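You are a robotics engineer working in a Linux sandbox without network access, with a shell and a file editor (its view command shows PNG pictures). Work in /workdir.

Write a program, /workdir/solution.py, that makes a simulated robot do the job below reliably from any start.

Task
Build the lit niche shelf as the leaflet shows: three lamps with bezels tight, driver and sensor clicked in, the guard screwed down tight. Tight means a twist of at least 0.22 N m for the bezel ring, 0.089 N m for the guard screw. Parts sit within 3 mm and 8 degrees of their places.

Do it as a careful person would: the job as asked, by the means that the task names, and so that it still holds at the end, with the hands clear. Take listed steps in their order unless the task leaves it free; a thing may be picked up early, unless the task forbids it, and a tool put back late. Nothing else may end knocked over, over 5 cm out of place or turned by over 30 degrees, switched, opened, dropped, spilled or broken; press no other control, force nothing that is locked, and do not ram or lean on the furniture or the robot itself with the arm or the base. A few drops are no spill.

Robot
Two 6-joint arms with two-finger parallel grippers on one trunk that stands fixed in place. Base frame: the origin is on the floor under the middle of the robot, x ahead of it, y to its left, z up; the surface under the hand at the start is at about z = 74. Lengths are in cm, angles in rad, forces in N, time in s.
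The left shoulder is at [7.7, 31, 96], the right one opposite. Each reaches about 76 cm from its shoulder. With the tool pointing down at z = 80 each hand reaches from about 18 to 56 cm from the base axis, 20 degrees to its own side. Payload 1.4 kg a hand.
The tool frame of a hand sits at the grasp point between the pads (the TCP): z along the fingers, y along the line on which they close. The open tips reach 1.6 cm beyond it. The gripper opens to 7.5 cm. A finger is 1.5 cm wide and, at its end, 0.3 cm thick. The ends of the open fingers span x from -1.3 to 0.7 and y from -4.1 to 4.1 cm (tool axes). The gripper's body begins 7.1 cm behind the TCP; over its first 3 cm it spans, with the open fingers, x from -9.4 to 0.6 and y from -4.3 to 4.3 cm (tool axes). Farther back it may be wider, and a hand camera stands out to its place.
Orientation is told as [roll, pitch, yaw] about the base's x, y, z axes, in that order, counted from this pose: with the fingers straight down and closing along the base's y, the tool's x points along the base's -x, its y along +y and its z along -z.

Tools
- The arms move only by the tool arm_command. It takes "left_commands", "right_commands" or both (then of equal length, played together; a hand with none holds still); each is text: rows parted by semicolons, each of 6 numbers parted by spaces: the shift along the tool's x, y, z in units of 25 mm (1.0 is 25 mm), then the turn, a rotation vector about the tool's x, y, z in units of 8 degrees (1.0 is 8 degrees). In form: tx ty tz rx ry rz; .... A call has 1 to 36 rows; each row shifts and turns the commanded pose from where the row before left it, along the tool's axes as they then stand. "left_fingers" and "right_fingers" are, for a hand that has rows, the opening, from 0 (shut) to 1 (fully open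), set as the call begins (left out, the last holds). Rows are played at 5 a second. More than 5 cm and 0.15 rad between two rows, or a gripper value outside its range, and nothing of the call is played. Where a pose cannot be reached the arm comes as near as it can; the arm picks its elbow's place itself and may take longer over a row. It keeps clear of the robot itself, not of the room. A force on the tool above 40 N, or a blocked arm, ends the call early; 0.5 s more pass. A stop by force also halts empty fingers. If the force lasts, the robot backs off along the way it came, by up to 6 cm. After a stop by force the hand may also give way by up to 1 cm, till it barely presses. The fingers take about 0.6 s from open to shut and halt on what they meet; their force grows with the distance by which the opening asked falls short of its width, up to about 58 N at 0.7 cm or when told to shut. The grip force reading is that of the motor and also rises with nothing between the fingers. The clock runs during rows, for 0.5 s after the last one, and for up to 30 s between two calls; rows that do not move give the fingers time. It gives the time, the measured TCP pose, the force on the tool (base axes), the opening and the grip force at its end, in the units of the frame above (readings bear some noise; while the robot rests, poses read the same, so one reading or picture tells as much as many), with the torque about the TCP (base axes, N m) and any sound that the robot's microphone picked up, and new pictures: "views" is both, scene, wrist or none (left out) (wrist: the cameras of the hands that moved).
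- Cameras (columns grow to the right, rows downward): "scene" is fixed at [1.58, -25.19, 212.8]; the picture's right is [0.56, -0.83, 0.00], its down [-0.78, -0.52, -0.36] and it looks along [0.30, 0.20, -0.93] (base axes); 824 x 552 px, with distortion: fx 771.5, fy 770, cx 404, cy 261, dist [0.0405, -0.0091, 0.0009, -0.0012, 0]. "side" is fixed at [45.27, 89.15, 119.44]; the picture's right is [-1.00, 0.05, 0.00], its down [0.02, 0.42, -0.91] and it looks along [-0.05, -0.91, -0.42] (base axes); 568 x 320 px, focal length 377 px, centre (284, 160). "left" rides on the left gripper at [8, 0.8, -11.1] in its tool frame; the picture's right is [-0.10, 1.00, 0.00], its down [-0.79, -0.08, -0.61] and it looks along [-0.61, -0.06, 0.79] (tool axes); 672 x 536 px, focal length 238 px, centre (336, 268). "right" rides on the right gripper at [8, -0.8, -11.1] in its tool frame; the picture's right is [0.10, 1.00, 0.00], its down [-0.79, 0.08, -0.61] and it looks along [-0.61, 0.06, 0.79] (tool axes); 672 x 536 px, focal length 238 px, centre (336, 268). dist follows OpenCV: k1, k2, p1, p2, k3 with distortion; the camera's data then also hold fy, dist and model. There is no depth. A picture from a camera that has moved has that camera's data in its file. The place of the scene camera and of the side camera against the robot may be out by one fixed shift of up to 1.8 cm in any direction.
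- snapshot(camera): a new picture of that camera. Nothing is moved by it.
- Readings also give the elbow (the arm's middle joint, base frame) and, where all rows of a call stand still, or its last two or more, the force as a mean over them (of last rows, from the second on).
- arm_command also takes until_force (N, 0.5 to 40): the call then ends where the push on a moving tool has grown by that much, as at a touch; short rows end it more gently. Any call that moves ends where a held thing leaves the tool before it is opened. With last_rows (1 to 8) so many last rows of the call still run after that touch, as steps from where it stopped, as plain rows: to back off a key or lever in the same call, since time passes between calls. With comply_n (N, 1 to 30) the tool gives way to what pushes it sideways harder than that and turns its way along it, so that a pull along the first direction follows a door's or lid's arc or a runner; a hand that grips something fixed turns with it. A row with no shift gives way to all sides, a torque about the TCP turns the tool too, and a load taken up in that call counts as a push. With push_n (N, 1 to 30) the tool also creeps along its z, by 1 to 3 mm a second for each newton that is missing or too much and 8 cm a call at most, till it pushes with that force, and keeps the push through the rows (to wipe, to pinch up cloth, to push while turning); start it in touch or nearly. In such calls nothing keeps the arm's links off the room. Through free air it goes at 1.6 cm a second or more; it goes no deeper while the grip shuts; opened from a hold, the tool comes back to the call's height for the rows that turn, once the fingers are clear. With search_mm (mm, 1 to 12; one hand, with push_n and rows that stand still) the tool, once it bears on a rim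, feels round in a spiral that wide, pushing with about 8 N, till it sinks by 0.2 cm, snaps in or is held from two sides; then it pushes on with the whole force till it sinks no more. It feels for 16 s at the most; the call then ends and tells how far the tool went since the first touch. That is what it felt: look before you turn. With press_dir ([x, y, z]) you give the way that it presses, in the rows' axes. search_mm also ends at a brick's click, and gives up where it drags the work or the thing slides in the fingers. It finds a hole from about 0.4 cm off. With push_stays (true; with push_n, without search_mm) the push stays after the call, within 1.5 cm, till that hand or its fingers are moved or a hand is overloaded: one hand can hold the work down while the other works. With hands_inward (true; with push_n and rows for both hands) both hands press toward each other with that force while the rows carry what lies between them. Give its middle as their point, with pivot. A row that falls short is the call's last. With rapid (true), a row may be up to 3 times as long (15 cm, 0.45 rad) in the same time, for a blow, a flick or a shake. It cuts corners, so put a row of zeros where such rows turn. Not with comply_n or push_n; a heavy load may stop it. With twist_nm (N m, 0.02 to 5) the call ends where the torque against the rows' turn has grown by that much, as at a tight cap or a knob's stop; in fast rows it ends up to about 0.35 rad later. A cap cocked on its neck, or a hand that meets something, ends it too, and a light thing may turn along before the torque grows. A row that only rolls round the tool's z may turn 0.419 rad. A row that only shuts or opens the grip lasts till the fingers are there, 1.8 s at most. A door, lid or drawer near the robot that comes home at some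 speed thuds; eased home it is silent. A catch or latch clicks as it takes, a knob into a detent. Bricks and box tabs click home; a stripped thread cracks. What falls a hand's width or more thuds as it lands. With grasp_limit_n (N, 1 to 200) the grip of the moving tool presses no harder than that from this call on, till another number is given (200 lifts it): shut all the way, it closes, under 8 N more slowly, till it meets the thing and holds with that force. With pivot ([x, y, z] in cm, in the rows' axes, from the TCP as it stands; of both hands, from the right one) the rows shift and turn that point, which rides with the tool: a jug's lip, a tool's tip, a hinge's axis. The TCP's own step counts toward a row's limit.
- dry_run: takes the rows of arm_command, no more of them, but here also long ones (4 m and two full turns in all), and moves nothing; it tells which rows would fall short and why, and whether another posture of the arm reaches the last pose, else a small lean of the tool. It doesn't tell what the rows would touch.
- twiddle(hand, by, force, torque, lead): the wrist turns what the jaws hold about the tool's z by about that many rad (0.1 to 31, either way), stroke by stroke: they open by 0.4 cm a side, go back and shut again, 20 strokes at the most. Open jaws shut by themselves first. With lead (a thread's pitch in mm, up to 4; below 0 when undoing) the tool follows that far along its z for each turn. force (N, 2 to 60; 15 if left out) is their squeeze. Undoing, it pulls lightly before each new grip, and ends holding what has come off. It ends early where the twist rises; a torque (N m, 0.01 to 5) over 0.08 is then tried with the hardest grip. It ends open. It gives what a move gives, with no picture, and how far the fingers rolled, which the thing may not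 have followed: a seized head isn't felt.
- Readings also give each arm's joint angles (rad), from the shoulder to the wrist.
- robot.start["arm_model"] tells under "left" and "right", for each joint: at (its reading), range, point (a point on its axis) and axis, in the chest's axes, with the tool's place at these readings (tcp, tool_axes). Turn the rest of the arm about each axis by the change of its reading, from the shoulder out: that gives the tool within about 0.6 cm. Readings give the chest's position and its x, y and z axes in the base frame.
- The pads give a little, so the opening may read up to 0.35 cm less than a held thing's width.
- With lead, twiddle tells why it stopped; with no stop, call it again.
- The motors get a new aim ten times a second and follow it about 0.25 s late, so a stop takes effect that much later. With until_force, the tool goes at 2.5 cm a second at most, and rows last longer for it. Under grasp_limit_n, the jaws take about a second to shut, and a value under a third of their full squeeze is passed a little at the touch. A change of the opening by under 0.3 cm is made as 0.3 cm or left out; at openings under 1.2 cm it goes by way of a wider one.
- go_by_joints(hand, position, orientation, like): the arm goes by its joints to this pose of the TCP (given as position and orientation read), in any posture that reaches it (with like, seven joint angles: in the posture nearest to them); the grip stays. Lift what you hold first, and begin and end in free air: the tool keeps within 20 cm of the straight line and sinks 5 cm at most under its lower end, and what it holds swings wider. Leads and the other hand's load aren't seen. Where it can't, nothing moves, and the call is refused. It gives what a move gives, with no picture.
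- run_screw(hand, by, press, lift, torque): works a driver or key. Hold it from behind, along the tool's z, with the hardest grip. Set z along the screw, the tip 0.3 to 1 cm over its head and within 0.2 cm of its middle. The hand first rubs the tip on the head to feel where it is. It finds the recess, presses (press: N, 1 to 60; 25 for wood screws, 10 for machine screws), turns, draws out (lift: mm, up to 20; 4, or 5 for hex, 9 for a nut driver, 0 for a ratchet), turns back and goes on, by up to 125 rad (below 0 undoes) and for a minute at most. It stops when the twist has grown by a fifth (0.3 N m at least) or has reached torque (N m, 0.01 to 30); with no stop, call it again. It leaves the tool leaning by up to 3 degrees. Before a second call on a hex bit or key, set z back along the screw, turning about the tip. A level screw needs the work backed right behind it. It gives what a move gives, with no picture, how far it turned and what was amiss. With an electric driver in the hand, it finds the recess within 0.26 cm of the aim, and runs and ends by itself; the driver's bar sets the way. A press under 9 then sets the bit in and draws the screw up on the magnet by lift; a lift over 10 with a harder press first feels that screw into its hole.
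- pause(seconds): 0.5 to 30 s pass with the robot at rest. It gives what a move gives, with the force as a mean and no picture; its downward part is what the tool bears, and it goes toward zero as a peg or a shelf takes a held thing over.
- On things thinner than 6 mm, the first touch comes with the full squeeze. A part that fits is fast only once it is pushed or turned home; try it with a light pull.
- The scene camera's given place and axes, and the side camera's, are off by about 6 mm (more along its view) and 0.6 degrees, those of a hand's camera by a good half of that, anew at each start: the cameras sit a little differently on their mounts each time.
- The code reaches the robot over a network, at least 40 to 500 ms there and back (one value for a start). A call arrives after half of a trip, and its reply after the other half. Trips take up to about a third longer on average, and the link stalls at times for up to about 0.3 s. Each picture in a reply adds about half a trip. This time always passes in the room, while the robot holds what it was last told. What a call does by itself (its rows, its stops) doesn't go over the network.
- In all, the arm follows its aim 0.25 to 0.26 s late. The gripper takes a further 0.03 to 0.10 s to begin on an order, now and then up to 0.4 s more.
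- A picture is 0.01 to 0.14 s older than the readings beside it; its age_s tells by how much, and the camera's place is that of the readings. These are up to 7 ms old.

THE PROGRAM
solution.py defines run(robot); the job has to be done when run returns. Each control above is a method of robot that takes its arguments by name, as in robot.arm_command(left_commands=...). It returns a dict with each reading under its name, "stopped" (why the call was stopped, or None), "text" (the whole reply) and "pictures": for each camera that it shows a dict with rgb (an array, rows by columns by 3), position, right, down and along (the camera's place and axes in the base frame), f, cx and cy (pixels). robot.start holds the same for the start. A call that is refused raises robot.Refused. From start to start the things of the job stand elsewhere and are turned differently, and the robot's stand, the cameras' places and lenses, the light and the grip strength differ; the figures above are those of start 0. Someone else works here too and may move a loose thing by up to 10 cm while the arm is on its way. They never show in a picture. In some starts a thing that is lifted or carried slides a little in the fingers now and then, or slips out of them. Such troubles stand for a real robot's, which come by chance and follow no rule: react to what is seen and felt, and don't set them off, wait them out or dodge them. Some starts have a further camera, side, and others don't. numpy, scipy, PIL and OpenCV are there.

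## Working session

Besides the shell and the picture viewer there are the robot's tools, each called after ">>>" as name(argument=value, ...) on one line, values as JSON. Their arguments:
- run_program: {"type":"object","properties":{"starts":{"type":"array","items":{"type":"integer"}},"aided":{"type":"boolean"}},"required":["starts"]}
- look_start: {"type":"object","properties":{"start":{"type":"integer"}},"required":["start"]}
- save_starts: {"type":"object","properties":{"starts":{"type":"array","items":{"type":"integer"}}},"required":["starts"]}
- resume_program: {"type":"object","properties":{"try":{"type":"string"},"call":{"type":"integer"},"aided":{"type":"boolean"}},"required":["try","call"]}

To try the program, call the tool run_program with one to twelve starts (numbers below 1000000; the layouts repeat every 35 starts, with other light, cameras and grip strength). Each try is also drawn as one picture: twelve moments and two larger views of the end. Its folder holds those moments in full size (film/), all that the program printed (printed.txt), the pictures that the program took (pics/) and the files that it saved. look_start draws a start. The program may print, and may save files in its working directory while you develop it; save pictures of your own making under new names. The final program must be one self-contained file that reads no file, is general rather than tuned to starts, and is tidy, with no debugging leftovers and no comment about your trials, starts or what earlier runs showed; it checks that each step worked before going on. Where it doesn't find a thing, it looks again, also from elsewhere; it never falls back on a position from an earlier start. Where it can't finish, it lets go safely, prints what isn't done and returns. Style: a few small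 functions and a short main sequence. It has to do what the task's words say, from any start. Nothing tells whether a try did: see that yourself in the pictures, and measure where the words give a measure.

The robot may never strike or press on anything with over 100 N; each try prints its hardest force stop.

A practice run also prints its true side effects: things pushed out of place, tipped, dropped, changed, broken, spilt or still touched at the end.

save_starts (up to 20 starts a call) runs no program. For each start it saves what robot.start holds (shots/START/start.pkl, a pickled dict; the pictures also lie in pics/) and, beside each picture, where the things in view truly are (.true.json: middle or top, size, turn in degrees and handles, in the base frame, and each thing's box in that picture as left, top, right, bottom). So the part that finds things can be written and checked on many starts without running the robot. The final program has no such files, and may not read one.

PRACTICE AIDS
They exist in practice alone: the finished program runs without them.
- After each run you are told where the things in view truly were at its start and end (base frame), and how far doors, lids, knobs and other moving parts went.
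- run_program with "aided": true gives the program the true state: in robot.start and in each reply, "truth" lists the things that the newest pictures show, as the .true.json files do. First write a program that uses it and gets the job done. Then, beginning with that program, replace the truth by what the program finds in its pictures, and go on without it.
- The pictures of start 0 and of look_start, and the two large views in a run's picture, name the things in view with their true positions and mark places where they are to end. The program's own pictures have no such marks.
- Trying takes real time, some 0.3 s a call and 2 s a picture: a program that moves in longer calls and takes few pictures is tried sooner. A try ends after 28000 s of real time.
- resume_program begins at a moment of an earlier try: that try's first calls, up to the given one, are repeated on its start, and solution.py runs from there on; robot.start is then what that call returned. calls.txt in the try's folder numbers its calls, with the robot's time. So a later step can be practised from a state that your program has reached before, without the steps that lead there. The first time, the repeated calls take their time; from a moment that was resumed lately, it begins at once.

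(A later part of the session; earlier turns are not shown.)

```bash
cd /workdir && cat src/j_main.py src/h_plan.py
```

```text
# ---------------------------------------------------------------- the job

TRIES = 12


def clear_hand(rig, arm):
    """Bring a hand into free air, and put down what it still holds."""
    if arm.load and not arm.holds:
        lost = Part(arm.load.kind, arm.pose @ arm.load.pose)
        rig.strays.insert(0, Part(lost.kind, lost.kind.resting(turn(yaw_of(lost.pose) * Z), np.r_[lost.middle[:2], rig.surface(lost.middle)])))
        arm.load, arm.weight = None, 0.0
    if arm.load and arm.load.kind is SHELF:
        arm.straight(raised(arm.pose, SHELF_TOP - 0.5 - (arm.pose @ arm.load.pose)[2, 3]), step=0.5, rest=2)
        let_go(rig, arm)
    if not arm.load:
        arm.open(min(arm.width + 1.5, OPEN))
    with suppress(Stopped):
        arm.straight(arm.within_reach(raised(arm.pose, 4)), step=1.0)
    arm.jump(arm.aloft(arm.pose))
    if arm.load:
        put(rig, arm)


def recover(rig):
    """After trouble: have both hands empty and parked, and see whether the shelf has moved."""
    for _ in range(3):
        with suppress(*MISHAPS):
            for arm in rig.arms:
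                if not arm.parked:
                    clear_hand(rig, arm)
            return rig.refind_shelf()
        trace("TROUBLE in recovery", Trouble(LAST[0]))
    if any(arm.holds for arm in rig.arms):
        raise Trouble("a part could not be put down")


def shelf_goal(rig):
    """Where both arms reach all of the shelf: near the table's edge, between the trays."""
    middle = (rig.trays[0][1, 3] + rig.trays[1][1, 3]) / 2
    edge = carry(rig.edge, middle * Y)[0]
    yaw = -PI / 2 if edge < 26 and abs(wrap(yaw_of(rig.shelf) + PI / 2)) < 0.8 else PI / 2
    return move(max(min(edge + 9, 38), edge + 7.3, 32), middle, SHELF_TOP) @ turn(yaw * Z)


def make_room(rig, goal):
    """Set aside the parts that lie where the shelf is to go."""
    room, shelf = Part(SHELF, goal), Part(SHELF, rig.shelf)

    def in_the_way(part):
        return room.distance(part.middle) < max(part.kind.radius + 0.8, 3.2) and shelf.distance(part.middle) > 0

    false = []
    for _ in range(20):
        rig.survey()
        guesses = [guess for guess in rig.likely() + [part for part in rig.loose if part.kind is SCREW][2:]
                   if in_the_way(guess) and not any(guess.kind is other.kind and same(guess, other, False) for other in false)]
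        if not guesses:
            return
        for guess in guesses:
            score, part = examine(rig, guess)
            if score > 0 and in_the_way(part):
                rig.bare &= room.distance(GRID) > 3
                fetch(rig, part, None)
                break
            false.append(guess)
    raise Trouble("there is no room for the shelf")


def move_shelf(rig):
    goal, shelf = shelf_goal(rig), Part(SHELF, rig.shelf)
    trace("goal", goal[:3, 3], yaw_of(goal), "from", shelf.pose[:3, 3], yaw_of(shelf.pose))
    make_room(rig, goal)
    arm, grasp, _, _ = plan(rig, shelf, goal)
    pick(rig, arm, shelf, grasp)
    path = np.array([between(shelf.pose, goal, t) for t in np.linspace(0, 1, 25)])
    underside = shifted(move(), span(15, 1), span(8.5, 0.85))[:, :3, 3]
    lift = Ground(rig, shelf).under(carry_all(path, underside)).max() - TABLE + 1.5
    arm.send([arm.aim_at(raised(path[0], z) @ inv(arm.load.pose)) for z in np.linspace(0, lift, 6)], rest=1)
    lift += np.clip(raised(path[0], lift)[2, 3] - carry(arm.pose @ arm.load.pose, underside)[:, 2].min(), 0, 2.5)  # the arm sags
    trace("lifted", lift, arm.width, arm.reply[arm.side + "_contact_force"], (arm.pose @ arm.load.pose - path[0])[:3, 3])
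    check_hold(arm)
    arm.send([arm.aim_at(raised(T, lift) @ inv(arm.load.pose)) for T in np.r_[path[[0, 0]], path]])
    check_hold(arm)
    arm.lower(raised(goal, -0.5) @ inv(arm.load.pose), lift)
    rig.put_shelf(let_go(rig, arm).pose, 1.0, 0.05)
    rig.study_shelf()


def sits(rig, kind, seat, over):
    """Whether a part sits in its seat, or this far over it."""
    arm, place = vantage(rig, kind, carry(rig.shelf, seat[:3, 3] + over * Z))
    arm.travel(place, width=OPEN)
    rig.sight_shelf(arm, arm.look(), Part(kind, rig.shelf @ seat))
    with suppress(Trouble):
        check_seat(rig, arm, kind, seat, over)
        return True
    return False


def already_in(rig, part, seat):
    """The seat, turned as the part is, if the part that was just examined sits in it; else None."""
    kind = part.kind
    seat = min(likes(kind, seat), key=lambda T: norm(step_of(inv(rig.shelf @ T) @ part.pose)[3:]))
    away = norm((rig.shelf @ raised(seat, kind.short) - part.pose)[:3, 3] * [1, 1, kind is not SCREW])
    return seat if away < (1.2 if kind is SCREW else 0.7) and sits(rig, kind, seat, kind.short) else None


def fetch(rig, part, seat):
    """Gives the arm that holds the part ready for its seat, or None if the part could only be brought to a better place."""
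    if open_corner(rig, part):
        return None
    if part.kind is SCREW and not part.lies and rig.surface(part.middle) < SHELF_TOP and rig.missed(part) % 3 < 2:
        if gap(rig.trays[1] @ move(*SCREW_BLOCK), (1.5, 3.2), part.middle) > 0:
            with suppress(Unreachable):
                return rake(rig, part, topple=True)     # from above, one can't tell which of its ends is up
    try:
        arm, grasp, stage, risk = plan(rig, part, seat)
    except Unreachable:
        return rake(rig, part)
    remote, small = norm(part.middle[:2] - arm.shoulder), part.kind is SCREW
    if (remote > 60 and risk > 6 + 3 * small) or (remote > 64.5 and small):
        with suppress(Unreachable):
            return rake(rig, part)
    return arm if pick(rig, arm, part, grasp) and stage is None else put(rig, arm, stage)


def install(rig, arm, seat):
    """Put the load into a seat; gives the seat, turned as the part is."""
    kind, seat = arm.load.kind, bring(rig, arm, seat)
    (insert_screw if kind is SCREW else insert)(rig, arm, seat)
    let_go(rig, arm)
    check_seat(rig, arm, kind, raised(seat, -kind.short), kind.short)
    rig.strays.pop(0)
    return raised(seat, -kind.short)


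def still_seated(rig, part):
    """Look whether a part that isn't fast has stayed in its seat. If not, it counts as loose again."""
    if sits(rig, part.kind, part.pose, part.kind.short):
        return True
    rig.fitted.remove(part)
    rig.strays.insert(0, Part(part.kind, rig.shelf @ part.pose))
    return False


def seat_part(rig, kind, seat):
    """Find a part and bring it to its seat, if need be by way of the table."""
    beneath = [part for part in rig.fitted if part.distance(seat[:3, 3]) < 2 and not part.fast and rig.wanted(SCREW) == 2][-1:]
    fallen = [part for part in rig.strays if part.kind is kind is SCREW and part.distance(carry(rig.shelf, seat[:3, 3])) < 1.2]
    if fallen:
        rig.strays = [part for part in rig.strays if part not in fallen]
        if sits(rig, kind, seat, kind.short):
            return rig.fitted.append(Part(kind, seat))
        sweep_tab(rig, seat)
    for _ in range(14):
        part = find(rig, kind)
        pose = already_in(rig, part, seat)
        if pose is None and rig.troubles and beneath:   # the trouble may have upset the part beneath
            if kind is not SCREW and part.distance(carry(rig.shelf, seat[:3, 3])) < 2:
                fetch(rig, part, None)
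                continue
            if not still_seated(rig, beneath.pop()):
                return
        if pose is None and (arm := fetch(rig, part, rig.shelf @ seat)):
            pose = install(rig, arm, seat)
        if pose is not None:
            return rig.fitted.append(Part(kind, pose))
    raise Trouble(f"the {kind.name} can't be taken the right way up")


def fasten(rig, part):
    """Screw or click a seated part home."""
    if rig.troubles and part.turned < 5 and not still_seated(rig, part):
        return
    {BEZEL: tighten_bezel, SCREW: tighten_screw}.get(part.kind, click_in)(rig, part)
    part.fast = True


def steps_left(rig):
    """What remains to be done, in the leaflet's order, each with its name. Both screws go in before they are tightened."""
    steps, last = [], []
    for kind in PARTS:
        for seat in kind.seats:
            part = rig.seated(kind, seat)
            if part is None:
                steps.append((f"seating a {kind.name}", seat_part, kind, seat))
            if kind.short and not (part and part.fast):
                (last if kind is SCREW else steps).append((f"fastening a {kind.name}", fasten, part))
    return steps + last


def persist(rig, step, *arguments):
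    """Do a step, trying again after trouble."""
    for rig.troubles in range(TRIES):
        try:
            return step(rig, *arguments)
        except MISHAPS as trouble:
            trace("TROUBLE", trouble)
            last = trouble
            recover(rig)
            if rig.late:
                break
    raise Trouble(last)


def build(rig):
    persist(rig, Rig.calibrate)
    persist(rig, move_shelf)
    for _ in range(2 * len(steps_left(rig))):
        for _, step, *arguments in steps_left(rig)[:1]:
            persist(rig, step, *arguments)


def run(robot):
    rig = Rig(robot)
    trace("rig", rig)
    try:
        build(rig)
    except MISHAPS as trouble:
        print("Stopped:", trouble)
    for arm in rig.arms:
        with suppress(*MISHAPS):
            if arm.load:
                clear_hand(rig, arm)
            arm.park()
    if steps_left(rig):
        print("Not done:", ", ".join(name for name, *_ in steps_left(rig)))


# ---------------------------------------------------------------- choosing grasps and places

def same(part, other, roughly):
    """Whether these two are one thing. What the scene camera shows is known only roughly."""
    if roughly and part.kind is other.kind and other.distance(part.middle) == 0:
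        return True
    return norm(part.middle - other.middle) < 0.5 + 0.5 * other.kind.radius


class Ground:
    """How high things stand on the table, one part left out. Their sides slope, to keep the hand off them."""
    SLOPE = 1.6

    def __init__(self, rig, without=None):
        loose = [part for part in rig.likely() if rig.surface(part.middle) < SHELF_TOP]
        parts, clutter = loose + rig.on_shelf(), rig.clutter.copy()
        for part in parts + [without] * bool(without):
            clutter[part.distance(GRID) < (0.5 if part.kind is SCREW else 2.2)] = 0
        clutter = cv2.morphologyEx(clutter, cv2.MORPH_OPEN, disc(0.5)) | (GRID[..., 0] < 12)
        things = [(TRAY_TOP + 3.5, cv2.distanceTransform(1 - clutter, cv2.DIST_L2, 3) * CELL)]
        for T, holders in zip(rig.trays, HOLDERS):
            things.append((TRAY_TOP, gap(T, TRAY, GRID)))
            things += [(TRAY_TOP + at[2], np.maximum(gap(T @ move(*at), half, GRID) - r, 0)) for at, half, r in holders]
        things += [(carry(part.pose, part.kind.outline())[:, 2].max(), part.distance(GRID)) for part in parts
                   if without is None or not same(part, without, part in loose)]
        self.height = np.max([np.maximum(top - self.SLOPE * away, TABLE) for top, away in things], 0).astype(np.float32)
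        self.floor = np.where(np.minimum(*[gap(T, TRAY, GRID) for T in rig.trays]) == 0, TRAY_TOP, TABLE)
        flat = rig.bare | (without.distance(GRID) < 1.5 if without else False)
        self.room = sum(cv2.distanceTransform((flat & (self.floor == z) & (abs(self.height - z) < 0.01)).astype(np.uint8),
                                              cv2.DIST_L2, 3) for z in (TABLE, TRAY_TOP)) * CELL
        self.near_trays = (GRID[..., 1] < rig.trays[0][1, 3] + 19) & (GRID[..., 1] > rig.trays[1][1, 3] - 19)

    def under(self, points):
        return np.maximum(sample(self.height, cells(points)), TABLE)

    def free_places(self, kind, near, most=16):
        """Bare points of the table and the trays with room for a part and the fingers, those next to `near` first."""
        good = (self.room > kind.radius + max(kind.half) + 1.5) & (abs(FROM_SHOULDER - 35) < 12) & (GRID[..., 0] > 20)
        scores = good * self.near_trays / (1 + norm(GRID - near[:2])) / (1 + pin_costs(kind, self.floor))
        return [np.r_[GRID[at], self.floor[at]] for at in peaks(scores, 5 / CELL, 0, most)]


def pin_costs(kind, heights):
    """A module's pins may stick in the table's top, so it is rather put down on a tray."""
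    return 12 * (kind is MODULE) * (np.asarray(heights) < TRAY_TOP - 0.4)


def lowest(kind, poses):
    return carry_all(np.reshape(poses, (-1, 4, 4)), kind.outline())[..., 2].min(1)


def opening(kind):
    return min(kind.width + 1.7, OPEN)


def grasps(part):
    """Poses of the tool in the frame of a part."""
    kind = part.kind
    yaws = [0, PI] if any(kind.half) else np.arange(24) * PI / 12
    pitches = np.radians(np.arange(-132, 228, 6) if kind.lying else np.arange(-36, 49, 6))
    holds = [hand_at([*handle, -kind.depth], yaw, pitch) @ inv(pad_point(kind, pitch))
             for handle in kind.handles for yaw in yaws for pitch in pitches]
    if part.upset:
        holds += [hand_at(-0.95 * Z, yaw, pitch) @ move(0.1, 0, -1.1) for yaw in yaws for pitch in np.radians(np.arange(54, 320, 6))]
    if kind is SCREW:  # taken askew, it turns between the fingers; that will do to bring it to a better place
        side = inv(kind.resting(turn(kind.lying * Y), 0 * Z))
        holds += [side @ hand_at([0.15, 0, 0.3], yaw, pitch) @ inv(pad_point(kind, pitch))
                  for yaw in yaws if abs(np.sin(yaw)) > 0.4 for pitch in np.radians([-15, 0, 15, 30, 42, 48])]
    return np.array(holds)


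def pad_point(kind, pitch):
    """The place between the pads that goes to a part's grasping depth."""
    return move(0.12, 0, 1.3) if kind.lying else move(np.clip(1.5 * pitch, -0.5, 0.5), 0, 1.55)


def likes(kind, T):
    """All poses in which a part is the same as in this one."""
    n = kind.ways or 24
    return np.array([T @ turn(2 * PI * k / n * Z) for k in range(n)])


def costs(arm, ground, poses, width, steep=0.5):
    """How bad these poses of the tool are: for their tilt, the joints' limits and what the hand would touch."""
    cost = np.full(poses.shape[:-2], np.inf)
    ok = PI - tilt_of(poses) < max(0.92, 2 * steep - 0.1)
    margins = arm.margins(raised(poses[ok], 1.5)) - [0, 0, 0.08, 0, 0, 0, 0]
    ok[ok] = margins.min(-1) > 0.03
    if ok.any():
        margins, poses = margins[margins.min(-1) > 0.03], poses[ok]
        hand = hand_points(width)
        points, spare = carry_all(poses, hand), np.minimum(0.05 * norm(hand[:, ::2] - [0, 1.55]), 0.5) - 0.13
        deep = np.maximum((ground.under(points) - points[..., 2] + spare).max(-1), 0)
        cost[ok] = (((PI - tilt_of(poses)) / steep) ** 2 + (poses[:, 2, 1] / 0.3) ** 2
                    + 3 * np.exp(-margins / 0.13).sum(-1) + np.where(deep < 1.2, (deep / 0.2) ** 2, np.inf))
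    return cost


def fitting_costs(rig, arm, ground, poses, kind):
    """The same for poses at a seat, where the camera should be over the shelf, and straight over a screw."""
    if kind is SCREW:
        aslant = np.arccos(poses[..., 2, :3] @ [0.54, 0, -0.84])
        return costs(arm, ground, raised(poses, -0.3), 1.5) + np.where(aslant < 0.17, (aslant / 0.15) ** 2, np.inf)
    blind = gap(rig.shelf, (11, 4.5), carry_all(poses, np.array([[6.0, 0, 0]]))[..., 0, :])
    return costs(arm, ground, poses, opening(kind), 0.25) + (blind / 5) ** 2 * (kind is not SHELF)


def rests(kind, point, upset=False):
    """Poses in which a part may be put down at a point. From some of these tilts it falls on its side or its feet."""
    tilts = [0.7, 1.75] if upset else {SCREW: [kind.lying], SENSOR: [0, kind.lying, 1.85, PI]}.get(kind, [0])
    return [kind.resting(R, point) for tilt in tilts for R in kind.on_side(12, tilt)]


def plan(rig, part, seat):
    """The arm and the grasp for a part, where to put it down if it can't go straight to its seat, and the grasp's cost.

    `seat` is in the base frame; with None the part only goes out of the way.
    """
    kind, ground, width = part.kind, Ground(rig, part), opening(part.kind)
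    if not kind.ways or part.upset:     # its x is taken to point downhill, or else away from the robot
        way = -Z if abs(part.pose[2, 2]) < 0.99 else np.r_[part.middle[:2] - rig.nearest(part.middle).shoulder, 0]
        way = way @ part.pose[:3, :3]
        part.pose = part.pose @ turn(np.arctan2(way[1], way[0]) * Z)
    holds = grasps(part)
    hands = part.pose @ holds
    again = sum(6 * (norm((hands - T)[:, :3, :3].reshape(-1, 9)) < 0.6) * (norm((hands - T)[:, :3, 3]) < 1.5) for T in rig.misses)
    askew = 3 * (abs(holds[:, 2, 1]) > 0.1)
    aslant = np.where((kind is SCREW) & (abs(hands[:, 2, 1]) > 0.15), np.inf, 0)     # both fingers have to touch down
    take = np.array([costs(arm, ground, hands, width) + again + askew + aslant for arm in rig.arms])
    give = np.zeros_like(take)
    if seat is not None:
        ends = likes(kind, raised(seat, kind.short))[:, None] @ holds
        give = np.array([fitting_costs(rig, arm, ground, ends, kind).min(0) for arm in rig.arms])
    total, stages = (take + give + (np.inf if seat is None or part.upset else 0))[:, None], [None]
    if total.min() > 6 + 3 * (kind is SCREW) and kind is not SHELF:
        near = np.array([30, 50 * np.sign(part.pose[1, 3])]) if seat is None else rig.shelf[:2, 3]
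        stages += [T for point in ground.free_places(kind, near) for T in rests(kind, point, part.upset)]
    if len(stages) > 1:
        put, ahead = np.array([costs(arm, ground, np.array(stages[1:])[:, None] @ holds, width) for arm in rig.arms]), give
        put += pin_costs(kind, lowest(kind, stages[1:]))[:, None]
        for _ in range(3):
            later = (put + (ahead + askew)[:, None]).min((0, 2))[:, None] + 4
            ahead = np.minimum(give, (put + later).min(1))
        total = np.concatenate([total, take[:, None] + put + later], 1)
    a, s, g = np.unravel_index(np.argmin(total), total.shape)
    trace("plan", kind.name, part.pose[:3, 3], "tilt", np.degrees(tilt_of(part.pose)).round(), rig.arms[a].side, "direct",
          total[:, 0].min().round(1), "best", total.min().round(1), "take", take[a, g].round(1), "hand tilt",
          np.degrees(PI - tilt_of(part.pose @ holds[g])).round(), None if s == 0 else (stages[s][:3, 3], np.degrees(tilt_of(stages[s])).round()))
    if np.isinf(total.min()) or take[a, g] > 16:
        raise Unreachable(f"no hand can take the {kind.name} where it lies")
    return rig.arms[a], holds[g], stages[s], take[a, g]
```

```bash
cd /workdir && cat src/g_parts.py src/f_rig.py
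```

```text
# ---------------------------------------------------------------- parts in the hands' pictures

def leanings(most):
    """Upright, and leaning to all sides by up to this angle."""
    rings = np.linspace(0, most, round(most / 0.27) + 1)[1:]
    return [move()] + [turn(t * np.array([np.cos(a), np.sin(a), 0])) for t in rings for a in np.arange(8) * PI / 4]


def levelled(T):
    """The pose with its z upright, or straight down if it is nearer to that."""
    return swung(T, np.cross(T[:3, 2] * np.sign(T[2, 2]), Z))


def across(view, T, reach, step):
    """The pose, shifted over a grid that faces the camera."""
    return view.pose @ shifted(inv(view.pose) @ T, span(reach, step), span(reach, step))


def best_of(view, kind, poses, blur=1.5):
    poses = np.array(poses)
    edges = kind.edges(carry(inv(poses[len(poses) // 2]), view.eye))
    return poses[np.argmax(edge_scores(view, edges, poses, blur))]


def refit(view, kind, T, shift=0.5):
    """The fit of a part that lies near this pose; level, unless the picture speaks against it."""
    lean, twist, scale = 0.02 + kind.leans / 3, 0.2 if kind.ways else 1e-4, 0.05 if kind.lying else 0.003
    fit = Fit(view, kind.edges, T, [shift] * 3 + [lean, lean, twist], (4, 3, 2, 2), scale=scale)
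    if abs(fit.pose[2, 2]) < (0.996 if kind is MODULE else 0.975):
        return fit
    flat = Fit(view, kind.edges, levelled(fit.pose), [shift] * 3 + [0.006, 0.006, twist], (3, 2, 2), scale=scale)
    return flat if flat.score > 0.85 * fit.score else fit


def usual_turns(kind):
    if any(kind.half):
        return [turn((a + b) * Z) @ turn(c * Y) for a in (0, PI) for b in span(0.1, 0.1) for c in span(0.25, 0.25)]
    return leanings(kind.leans) + [kind.resting(turn(PI * Y), -kind.height * Z)] * (kind is SENSOR)


def module_marks(view, T):
    """Whether the picture shows copper where a module in this pose has its pins, or yellow in the middle of its face."""
    points = np.vstack([0 * Z] + [arc(z * Z, radius, Z, 32)[:, :3] for z in (-1.95, -2.2) for radius in (0.9, 1.1)])
    red, green, blue = np.log(sample(view.image, view.project(carry(T, points))) + 8).T
    copper = (red - green)[1:]
    return copper.max() > max(np.percentile(copper, 70) + 0.15, 0.33) or (carry(inv(T), view.eye)[2] > 0 and green[0] > blue[0] + 1)


def spot_upset_module(view, foot):
    """Score and pose of the best fit of a module that lies on its face or stands on its rim near a point of a surface."""
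    starts = []
    for R in [turn(PI * Y)] + MODULE.on_side(24, PI / 2):
        poses = shifted(MODULE.resting(R, foot), span(2.6, 0.2), span(2.6, 0.2))
        scores = edge_scores(view, module_edges(carry(inv(poses[len(poses) // 2]), view.eye))[::2], poses, 2.0)
        starts.append((scores.max(), poses[np.argmax(scores)]))
    fits = [Fit(view, module_edges, T, [0.5, 0.5, 0.05, 0.02, 0.02, 0.15], (4, 3, 2, 2), axes=move(), scale=0.02)
            for _, T in sorted(starts, key=lambda each: -each[0])[:8]]
    return max(((fit.share * module_marks(view, fit.pose), fit.pose) for fit in fits), key=lambda each: each[0])


def search_part(view, kind, near, reach=2.0):
    """The best fit of a part within reach of a pose."""
    near, starts = move(*near[:3, 3]) @ turn(yaw_of(near) * Z), []
    for R in usual_turns(kind):
        poses = shifted(near @ R, span(reach, 0.2), span(reach, 0.2), span(1, 1))
        scores = edge_scores(view, kind.edges(carry(inv(near @ R), view.eye))[::2], poses, 2.0)
        starts.append((scores.max(), poses[np.argmax(scores)]))
    fits = []
    for _, T in sorted(starts, key=lambda each: -each[0])[:5]:
        T = refit(view, kind, T).pose
        if kind.ways and not any(kind.half):
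            poses = [T @ turn(a * Z) for a in np.arange(0, 2 * PI / kind.ways, 0.08)]
            T = max(poses, key=lambda T: edge_scores(view, kind.edges(carry(inv(T), view.eye)), T, 1.0))
        fits.append(refit(view, kind, T))
    return max(fits, key=lambda fit: fit.score)


def paint_sensor(view, T, middle):
    """How blue the sensor looks round this pixel. Its stem is white; its cap mirrors the ceiling or the table."""
    ring, eye, image = arc(0 * Z, 1, Z, 24)[:, :3], carry(inv(T), view.eye), np.zeros((400, 400), np.uint8)
    sight = (T[:3, 3] - view.eye) / norm(T[:3, 3] - view.eye)
    for radius, top, bottom in [(0.8, -1.0, -2.2), (1.08, 0, -1.0)][::1 if eye[2] > -1 else -1]:
        upper, lower = radius * ring + top * Z, radius * ring + bottom * Z
        faces = [(np.array([upper[k], lower[k], lower[k - 1], upper[k - 1]]), ring[k] + ring[k - 1]) for k in range(24)]
        for corners, out in faces + [(upper, Z), (lower, -Z)] + [(0.375 * ring, Z)] * (top == 0):
            normal = T[:3, :3] @ out / norm(out)
            up = normal[2] + 0.3 if top else (sight - 2 * (sight @ normal) * normal)[2]
            blue = 250 if norm(corners[0]) < 0.5 else np.interp(up, [-0.4, 0.8], [20, 95 if top else 115])
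            if (eye - corners[0]) @ out > 0:
                cv2.fillConvexPoly(image, (4 * (view.project(carry(T, corners)) - middle + 50)).astype(np.int32), blue)
    return cv2.GaussianBlur(cv2.resize(image, (100, 100), interpolation=cv2.INTER_AREA).astype(np.float32), (0, 0), 1)


def match_sensor(view, poses, reach):
    """Score and pose of the best match of the sensor on its side, within reach of one of these poses."""
    blue, matches = np.log((view.image[..., 2] + 8) / (view.image[..., 0] + 8)), []
    blue[view.free == 0] = np.median(blue[view.free > 0])
    for T in poses:
        middle, pixel = view.project(carry(T, -1.1 * Z)), max(carry(inv(view.pose), T[:3, 3])[2], 5) / view.focal[0]
        painted, n = paint_sensor(view, T, middle), round(reach / pixel)
        near = cv2.dilate((painted > 5).astype(np.uint8), np.ones((11, 11)))
        patch = cv2.getRectSubPix(blue, (100 + 2 * n,) * 2, np.clip(middle, 0, np.array(blue.shape[::-1]) - 1).tolist())
        scores = cv2.matchTemplate(patch, painted, cv2.TM_CCOEFF_NORMED, mask=near)
        _, score, _, at = cv2.minMaxLoc(np.where(abs(scores) < 1, scores, 0))
        matches.append((score, move(*view.pose[:3, :2] @ (np.array(at) - n) * pixel) @ T))
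    return max(matches, key=lambda match: match[0])


def track_sensor(view, T, reach, yaws):
    """The same near one pose, turned by any of these angles and in both of the ways in which it comes to lie."""
    turns = [turn((yaw_of(T) + a) * Z) @ turn(tilt * Y) for a in yaws for tilt in (1.29, PI / 2)]
    return match_sensor(view, [move(*carry(T, -1.1 * Z)) @ R @ move(z=1.1) for R in turns], reach)


def spot_sensor(view, foot):
    """The same near a point of a surface."""
    _, T = match_sensor(view, [SENSOR.resting(R, foot) for R in SENSOR.on_side(16)], 2.0)
    return track_sensor(view, move(*on_level(view, T[:3, 3], foot[2] + 1.1) - T[:3, 3]) @ T, 0.6, span(PI, PI / 20))


def blank_shelf(rig, view):
    """Mask what belongs on the shelf; gives the pixels of the guard's tabs, on which a screw may lie."""
    fit, tabs = rig.find_shelf(view, 1.2, 0.03), np.zeros_like(view.free)
    shelf = fit.pose if fit.share > 0.45 else rig.shelf
    for mark in SHELF_MARKS:
        view.hide(carry(shelf, corners(*mark)), 1)
    for part in rig.fitted:
        outline = carry(raised(part.pose, 0 if part.fast else part.kind.short), part.kind.outline())
        view.hide(carry(shelf, np.maximum(outline, [-np.inf, -np.inf, 0])), 1)
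    for hole in SCREW_HOLES * (not rig.wanted(GUARD)):
        hull = view.hull(carry(shelf, corners(POCKET + 0.95 * (hole - POCKET) + 0.1 * Z, 1.27, 0.97)))
        cv2.fillConvexPoly(tabs, hull, 1)
        cv2.polylines(view.free, [hull], True, 0, 3)
    return tabs * view.free > 0


def metal(rig, view, point):
    """How much each pixel differs from what is around it as bare steel does, in spots as small as a screw at this point."""
    tabs = gap(rig.shelf, SHELF.half, point) < 3 and blank_shelf(rig, view)
    if norm(point[:2] - carry(rig.trays[1], SENSOR_CUP)[:2]) < 8:
        view.hide(carry(rig.trays[1], arc(SENSOR_CUP, 1.2, Z, 16)[:, :3]), 1)
    rgb, plain = view.rgb.copy(), (view.free > 0) & ~np.asarray(tabs)
    rgb[~plain] = np.median(rgb[plain], 0)
    over_wood = np.log((view.rgb + np.float32(8)) / (cv2.medianBlur(rgb, 41) + np.float32(8)))
    bluer, lighter = over_wood[..., 2] - over_wood[..., 0], over_wood[..., 1]
    shine = np.clip(np.maximum(bluer / 0.2, (abs(lighter + 0.1) - 0.3) / 0.5 + 5 * np.minimum(bluer, 0)), 0, 1)
    if np.any(tabs):
        light = np.log(view.rgb[tabs, 1] + 8.0)
        shine[tabs] = np.interp(light - np.percentile(light, 60), [-0.9, -0.6, 0.08, 0.3], [1, 0, 0, 1])
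    solid = cv2.GaussianBlur(shine, (0, 0), 1) * view.free > 0.62
    _, spots, boxes, _ = cv2.connectedComponentsWithStats(solid.astype(np.uint8))
    large = norm(boxes[:, 2:4]) > 3.8 * view.focal[0] / carry(inv(view.pose), point)[2]
    return shine * view.free * (cv2.dilate((large[spots] & solid).astype(np.uint8), np.ones((5, 5))) == 0)


def match_head(view, T, reach):
    """Score and pose of the best match of a screw's head, which is bright when seen from straight above."""
    poses, view = across(view, T, reach, 0.05), copy(view)
    pixels = view.project(carry_all(poses, np.vstack([arc(-0.1 * Z, r, Z, 16)[:, :3] for r in (0.32, 0.52)])))
    ring, around = np.split(np.log(sample(view.image, pixels)[..., 1:].mean(-1) + 15), 2, -1)
    scores = np.sort(np.clip(ring - around, -1, 1), -1)[:, :12].mean(-1)
    view.free = np.ones_like(view.free)
    return scores.max(), Fit(view, SCREW.edges, poses[np.argmax(scores)], [0.1, 0.1] + [1e-4] * 4, (2, 2), scale=0.05).pose


def match_screw(view, shine, poses):
    """Score and pose of the best match of a screw's outline among these poses, which are all turned alike."""
    T, mask = poses[len(poses) // 2], np.zeros((64, 64), np.uint8)
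    middle, outline = view.project(carry(T, -0.6 * Z)), SCREW.outline()
    if T[2, 2] > 0.99:
        outline[:, 2] = np.maximum(outline[:, 2], -1.25)
    for points in np.split(carry(T, outline), 2):
        hull = cv2.convexHull((16 * (view.project(points) - middle + 32)).astype(np.int32))
        cv2.fillConvexPoly(mask, hull, 255, cv2.LINE_AA, 4)
    away = cv2.distanceTransform((mask < 70).astype(np.uint8), cv2.DIST_L2, 3)
    offsets = np.argwhere(away < 4.5)[:, ::-1] - 32
    inside, sector = away[away < 4.5] == 0, (np.arctan2(*offsets.T) % (2 * PI) // (PI / 3))
    zones = np.array([inside] + [~inside & (sector == k) for k in range(6)], np.float32).T
    pixels = view.project(carry_all(poses, -0.6 * Z[None])) + offsets
    free = sample(view.free, pixels)
    means = (sample(shine, pixels) * free) @ zones / np.maximum(free @ zones, 0.5 * zones.sum(0) + 1e-6)
    scores = means[:, 0] - 0.7 * means[:, 1:].mean(1) - 0.4 * means[:, 1:].max(1)
    return scores.max(), poses[np.argmax(scores)]


def spot_screw(rig, view, foot, reach):
    """Scores and poses of a screw that stands or lies near this point of a surface, one for each way it may be turned."""
    shine, grid = metal(rig, view, foot), span(reach, 0.12)
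    standing = [move(), turn(PI * Y)]
    rough = [match_screw(view, shine, shifted(SCREW.resting(R, foot), grid, grid)) for R in standing + SCREW.on_side(12)]
    middle = Part(SCREW, max(rough, key=lambda match: match[0])[1]).middle
    matches = [match_screw(view, shine, across(view, SCREW.resting(R, np.r_[middle[:2], foot[2]]), 0.6, 0.06))
               for R in standing + SCREW.on_side(36)]
    head = match_head(view, SCREW.resting(move(), foot), reach)
    return [head if head[0] > 0.55 else matches[0]] + matches[1:]


def settle(rig, part, eye):
    """Add a line of sight to a small part, and put the part where these lines meet what it rests on."""
    part.sightings.append((eye, part.pose[:3, 3].copy()))
    ways = [(point - eye) / norm(point - eye) for eye, point in part.sightings]
    rows = np.vstack([(np.eye(3) - np.outer(way, way)) / 0.04 for way in ways])
    wanted = np.concatenate([block @ point for block, (_, point) in zip(np.split(rows, len(ways)), part.sightings)])
    rest, options = part.pose[2, 3] - carry(part.pose, part.kind.outline())[:, 2].min(), []
    for level, spread in ((TABLE, 0.15), (TRAY_TOP, 0.15), (SHELF_TOP, 0.15), (part.pose[2, 3] - rest, 1.0)):
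        A, b = np.r_[rows, [Z / spread]], np.r_[wanted, (level + rest) / spread]
        point = np.linalg.lstsq(A, b, rcond=None)[0]
        odd = 4 * (rig.surface(point + part.middle - part.pose[:3, 3]) != level) + 4 * spread
        options.append((norm(A @ point - b) ** 2 + odd, point))
    trace("settle", part.kind.name, np.array([o[0] for o in options]), min(options, key=lambda option: option[0])[1])
    part.pose[:3, 3] = min(options, key=lambda option: option[0])[1]


def track(rig, view, part, reach):
    """The pose of a part that should lie within reach of where it was."""
    kind = part.kind
    if kind is SCREW:
        score, T = match_head(view, part.pose, reach)
        if score < 0.55 or part.pose[2, 2] < 0.9:
            score, T = match_screw(view, metal(rig, view, part.middle), across(view, part.pose, reach, 0.04))
        good = score > 0.25
    elif kind is SENSOR and part.lies:
        score, T = track_sensor(view, part.pose, reach, span(0.24, 0.06))
        good = score > 0.6
    else:
        fit = refit(view, kind, best_of(view, kind, across(view, part.pose, reach, 0.1)))
        score, T, good = fit.share, fit.pose, fit.share > 0.55
    trace("track", kind.name, round(score, 2), (T - part.pose)[:3, 3], "tilt", np.degrees(tilt_of(T)).round())
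    if not good:
        raise Trouble(f"the {kind.name} is not where it was")
    return T


def track_load(view, hand, load):
    """How a part sits in the fingers, between which it may have slid or tipped."""
    kind, pads, before = load.kind, move(z=1.3), hand @ load.pose
    if kind is SCREW:
        score, T = match_head(view, before, 0.6)
        trace("load", round(score, 2), (inv(hand) @ T - load.pose)[:3, 3] * 10)
        if score < 0.3:
            raise Trouble("the guard screw has moved in the fingers")
        return inv(hand) @ T
    axes, twist, scale = move(), 0.1 if kind.ways and not any(kind.half) else 0.02, 0.05 if kind.lying else 0.006
    axes[:3, :3] = np.c_[np.cross(hand[:3, 1], before[:3, 2]), hand[:3, 1], before[:3, 2]]
    tips = kind is not DIFFUSER     # its plain rim doesn't tell its tilt
    moved = best_of(view, kind, [hand @ move(x, 0, z) @ pads @ turn(a * Y) @ inv(pads) @ load.pose
                                 for x in span(0.9, 0.15) for z in span(0.6, 0.2) for a in span(0.36 * tips, 0.09)])
    still, slid = (Fit(view, kind.edges, T, [0.3, 0.06, deep, roll, tip, twist], (3, 2, 2), axes=axes, scale=scale)
                   for T, deep, roll, tip in ((before, 0.06, 0.012, 0.04 if any(kind.half) else 0.008), (moved, 0.15, 0.05, 0.02 + 0.08 * tips)))
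    sight = (view.eye - before[:3, 3]) / norm(view.eye - before[:3, 3])
    mirrored = not any(kind.half) and slid.pose[:3, 2] @ before[:3, 2] < (slid.pose[:3, 2] @ sight) * (before[:3, 2] @ sight)
    fit = slid if slid.score > 1.1 * still.score + 3 and slid.share > 0.55 and not mirrored else still
    trace("load", fit is slid, round(fit.share, 2), fit.count, step_of(inv(pads) @ inv(hand) @ fit.pose @ inv(load.pose) @ pads) * [10, 10, 10, 57, 57, 57])
    if fit.share < 0.45 and tips:
        raise Trouble(f"the {kind.name} has moved in the fingers")
    return inv(hand) @ fit.pose if fit.share > 0.45 else load.pose


# ---------------------------------------------------------------- both arms and what is known of the table

PATIENCE = 5400     # s on the robot's clock, after which nothing is tried again


class Rig:
    """The arms, the shelf and the parts. A Kalman filter over the arms' errors and the shelf's place
    ties the arms and the cameras together."""

    def __init__(self, robot):
        self.robot = robot
        self.arms = [Arm(robot, side) for side in SIDES]
        self.state = np.r_[USUAL_ERRORS, USUAL_ERRORS, 0, 0, 0]
        self.doubt = block_diag(*[arm.first_doubt() for arm in self.arms], np.eye(3))
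        self.scene_shift = np.zeros(3)
        self.fitted = []        # parts on the shelf, with their poses in its frame
        self.loose = []         # what the scene camera takes for parts, the likeliest first
        self.strays = []        # parts that were let go somewhere and should be looked for there first
        self.misses = []        # poses of the tool at which a grasp has failed
        self.blanks = []        # guesses of the scene camera at which a close look has shown nothing
        self.corners = []       # places beside which a tray has been pushed away
        self.troubles = 0       # how often the present step has gone wrong
        self.edge = self.trays = self.clutter = self.bare = None

    @property
    def shelf(self):
        return move(*self.state[-3:-1], SHELF_TOP) @ turn(self.state[-1] * Z)

    @property
    def late(self):
        return max(arm.reply["time_s"] for arm in self.arms) > PATIENCE

    def put_shelf(self, T, shift, angle):
        self.state[-3:] = *T[:2, 3], yaw_of(T)
        self.doubt[-3:], self.doubt[:, -3:] = 0, 0
        self.doubt[-3:, -3:] = np.diag([shift, shift, angle]) ** 2

    def set_state(self, state):
        self.state = state
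        for arm, errors in zip(self.arms, state[:-3].reshape(2, -1)):
            arm.set_errors(errors)

    def learn(self, arm, seen, vagueness):
        """Take in that this arm's camera sees the shelf at the pose `seen`."""
        relative, before = inv(arm.pose) @ seen, self.state
        noise = (vagueness * np.diag([0.08, 0.08, 0.08, 0.004, 0.004, 0.002])) ** 2
        self.doubt += np.diag(([0.001] * 6 + [0.04] * 3 + [0] * 2) * 2 + [0.1, 0.1, 0.005]) ** 2

        def miss(state):
            self.set_state(state)
            return step_of(relative @ inv(self.shelf) @ arm.pose)

        state = before
        for _ in range(2):
            r = miss(state)
            H = np.array([(r - miss(state + 1e-5 * e)) / 1e-5 for e in np.eye(len(state))]).T
            gain = self.doubt @ H.T @ np.linalg.inv(H @ self.doubt @ H.T + noise)
            state = before + gain @ (r + H @ (state - before))
        self.doubt = self.doubt - gain @ H @ self.doubt
        trace("learn", arm.side, miss(before) * [10, 10, 10, 57, 57, 57], miss(state) * [10, 10, 10, 57, 57, 57])
        self.set_state(state)

    def shelf_edges(self, eye):
        """The edges of the shelf and of the parts on it, as far as they are in sight."""
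        edges = SHELF_EDGES
        for part in self.fitted:
            if part.kind is not SCREW:
                edges = unhidden(edges, eye, part.pose, part.kind.half, part.kind.radius + 0.15)
                edges = np.r_[edges, placed(part.pose, part.kind.edges(carry(inv(part.pose), eye)))]
        return edges

    def find_shelf(self, view, reach, angle):
        """The shelf as this picture shows it, searched within this many cm and rad of where it was."""
        step = max(0.12, reach / 14)
        poses = np.concatenate([shifted(self.shelf @ turn(a * Z), span(reach, step), span(reach, step))
                                for a in span(angle, 0.03)])
        scores = edge_scores(view, self.shelf_edges(carry(inv(self.shelf), view.eye))[::3], poses, 1.5 + reach / 3)
        spread = [reach / 3] * 3 + [angle / 3] * 3
        fits = [Fit(view, self.shelf_edges, self.shelf, spread, (8, 6, 4, 3, 2, 2) if reach > 1.5 else (4, 3, 2), poses[k])
                for k in np.argsort(-scores)[:1 + 5 * (reach > 1.5)]]
        return max(fits, key=lambda fit: fit.score)

    def shelf_fits(self, view):
        """Fits of the shelf from ever wider searches, each with the share and the number of edge points it should have.

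        The last is for a camera that may look some degrees beside where it is thought to.
        """
        if self.trays:
            yield self.find_shelf(view, 1.2, 0.03), 0.45, 35
            yield self.find_shelf(view, 3, 0.12), 0.55, 60
        swings = np.array([view.pose @ turn(a * X + b * Y) @ inv(view.pose) for a in span(0.22, 0.016) for b in span(0.22, 0.016)])
        poses = np.concatenate([swings @ self.shelf @ turn(a * Z) for a in span(0.12, 0.04)])
        best = poses[np.argsort(-edge_scores(view, SHELF_EDGES[::3], poses, 2.5))[:6]]
        fits = [Fit(view, self.shelf_edges, T, [1.5] * 3 + [0.06] * 3, (8, 6, 4, 3, 2, 2)) for T in best]
        yield max(fits, key=lambda fit: fit.score), 0.62, 120

    def sight_shelf(self, arm, view, covered=None):
        """Learn from this picture of the arm's camera; gives the shelf's pose as that picture shows it."""
        view, covered = copy(view), Part(arm.load.kind, arm.pose @ arm.load.pose) if arm.load else covered
        if covered:
            view.free = view.free.copy()
            view.hide(carry(covered.pose, covered.kind.outline()), 4)
        for fit, share, count in self.shelf_fits(view):
            trace("shelf", {35: 1.2, 60: 3}.get(count, 9), fit.count, round(fit.share, 2))
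            if fit.share > share and fit.count > count:
                relative = inv(arm.pose) @ fit.pose
                if norm((fit.pose - self.shelf)[:2, 3]) > 0.7 and self.trays:
                    self.put_shelf(fit.pose, 0.5, 0.03)
                self.learn(arm, fit.pose, max(1, 140 / fit.count))
                return arm.pose @ relative
        raise Trouble("the shelf is not where it was")

    def nearest(self, point):
        return min(self.arms, key=lambda arm: norm(point[:2] - arm.shoulder))

    def use(self, arm):
        """Have the other arm stand aside."""
        for other in self.arms:
            if other is not arm:
                other.park()
        return arm

    def scene(self):
        self.use(None)
        view = View(self.robot.snapshot(camera="scene")["pictures"]["scene"])
        view.pose[:3, 3] += self.scene_shift
        for arm in self.arms:
            for points in arm.outline():
                view.hide(points)
        return Scene(view)

    def study_shelf(self, swings=(0.0, -0.7, 0.7)):
        for arm in self.arms:
            for swing in swings:
                self.use(arm).travel(arm.viewpoint(self.shelf[:3, 3], swing * arm.sign, 8), width=OPEN)
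                self.sight_shelf(arm, arm.look())

    def calibrate(self):
        """Find the shelf and the table, and learn the arms' and the cameras' errors."""
        for arm in self.arms:
            arm.calibrate_camera(self.robot.start["pictures"][arm.side])
        scene = self.scene()
        seen, edge = scene.shelf(self.shelf_edges), scene.table_edge()
        self.put_shelf(seen, 1.5, 0.015)
        self.study_shelf()
        self.scene_shift = (self.shelf - seen)[:3, 3]
        self.edge, *self.trays = [move(*self.scene_shift) @ T for T in [edge] + scene.trays(edge, seen)]

    def refind_shelf(self):
        seen = self.scene().shelf(self.shelf_edges, self.shelf)
        if norm(step_of(inv(self.shelf) @ seen) * [1, 1, 0, 0, 0, 15]) > 1.2:
            self.put_shelf(seen, 1.0, 0.02)
            self.study_shelf()

    def wanted(self, kind):
        return len(kind.seats) - sum(part.kind is kind for part in self.fitted)

    def seated(self, kind, seat):
        return next((part for part in self.fitted if part.kind is kind and part.distance(seat[:3, 3]) == 0), None)

    def missed(self, part):
        """How often the hands have failed where this part lies."""
        return sum(part.distance(T[:3, 3]) < 1.5 for T in self.misses)

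    def on_shelf(self):
        return [Part(SHELF, self.shelf)] + [Part(part.kind, self.shelf @ part.pose) for part in self.fitted]

    def surface(self, point):
        """The height of what lies under a point: shelf, tray or table."""
        if gap(self.shelf, SHELF.half, point) == 0:
            return SHELF_TOP
        return TRAY_TOP if any(gap(T, TRAY, point) < 0.3 for T in self.trays) else TABLE

    def sweep(self):
        """The table as the hands' cameras show it from above."""
        for arm in self.arms:
            for x, y in ((10, 18), (32, 18), (32, 42), (10, 42)):
                self.use(arm).travel(arm.viewpoint(carry(self.edge, [x, y * arm.sign, 0]), 0, 14), width=OPEN)
                yield Scene(arm.look())

    def survey(self, closely=False):
        """See where the loose parts may be and what else stands on the table."""
        scene, found = self.scene(), []
        shelf, *fitted = self.on_shelf()
        where = (carry(inv(self.edge), level(TABLE))[..., 0] > 0.5) & (FROM_SHOULDER < 77)
        for part in fitted:
            where &= part.distance(GRID) > 0.8
        for each in self.sweep() if closely else [scene]:
            for kind in filter(self.wanted, PARTS):
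                spots = each.spots(kind, self.wanted(kind) + (12 if kind is SCREW else 2), where)
                if kind.leans and kind is not BEZEL and not closely:    # one that leans may show as just a pale blob
                    blob = [(PALE, 0, 0.7 * kind.radius), (SHADED, kind.radius + 1.2, kind.radius + 1.8)]
                    spots += [(score / 8, T) for score, T in each.spots(kind, 10, where, blob) if score > 0.45]
                for score, T in spots:
                    height = 0.5 if kind is SCREW else kind.height
                    T[:3, 3] = on_level(each.view, T[:3, 3], self.surface(T[:3, 3]) + height)
                    surface = self.surface(T[:3, 3])
                    found.append((score / (3 if surface == SHELF_TOP else 1.5 if surface > TABLE and kind is SCREW else 1), Part(kind, T)))
        self.loose = []
        for _, part in sorted(found, key=lambda each: -each[0]):
            if all(other.kind is not part.kind or other.distance(part.middle) > 0.5 for other in self.loose):
                self.loose.append(part)
        self.clutter = scene.clutter() * where * (shelf.distance(GRID) > 2.5)
        self.bare = where & (likeness(scene.tones, SHADED) > 0.3) & scene.free

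    def likely(self):
        return [part for kind in PARTS for part in [p for p in self.loose if p.kind is kind][:self.wanted(kind)]]
```

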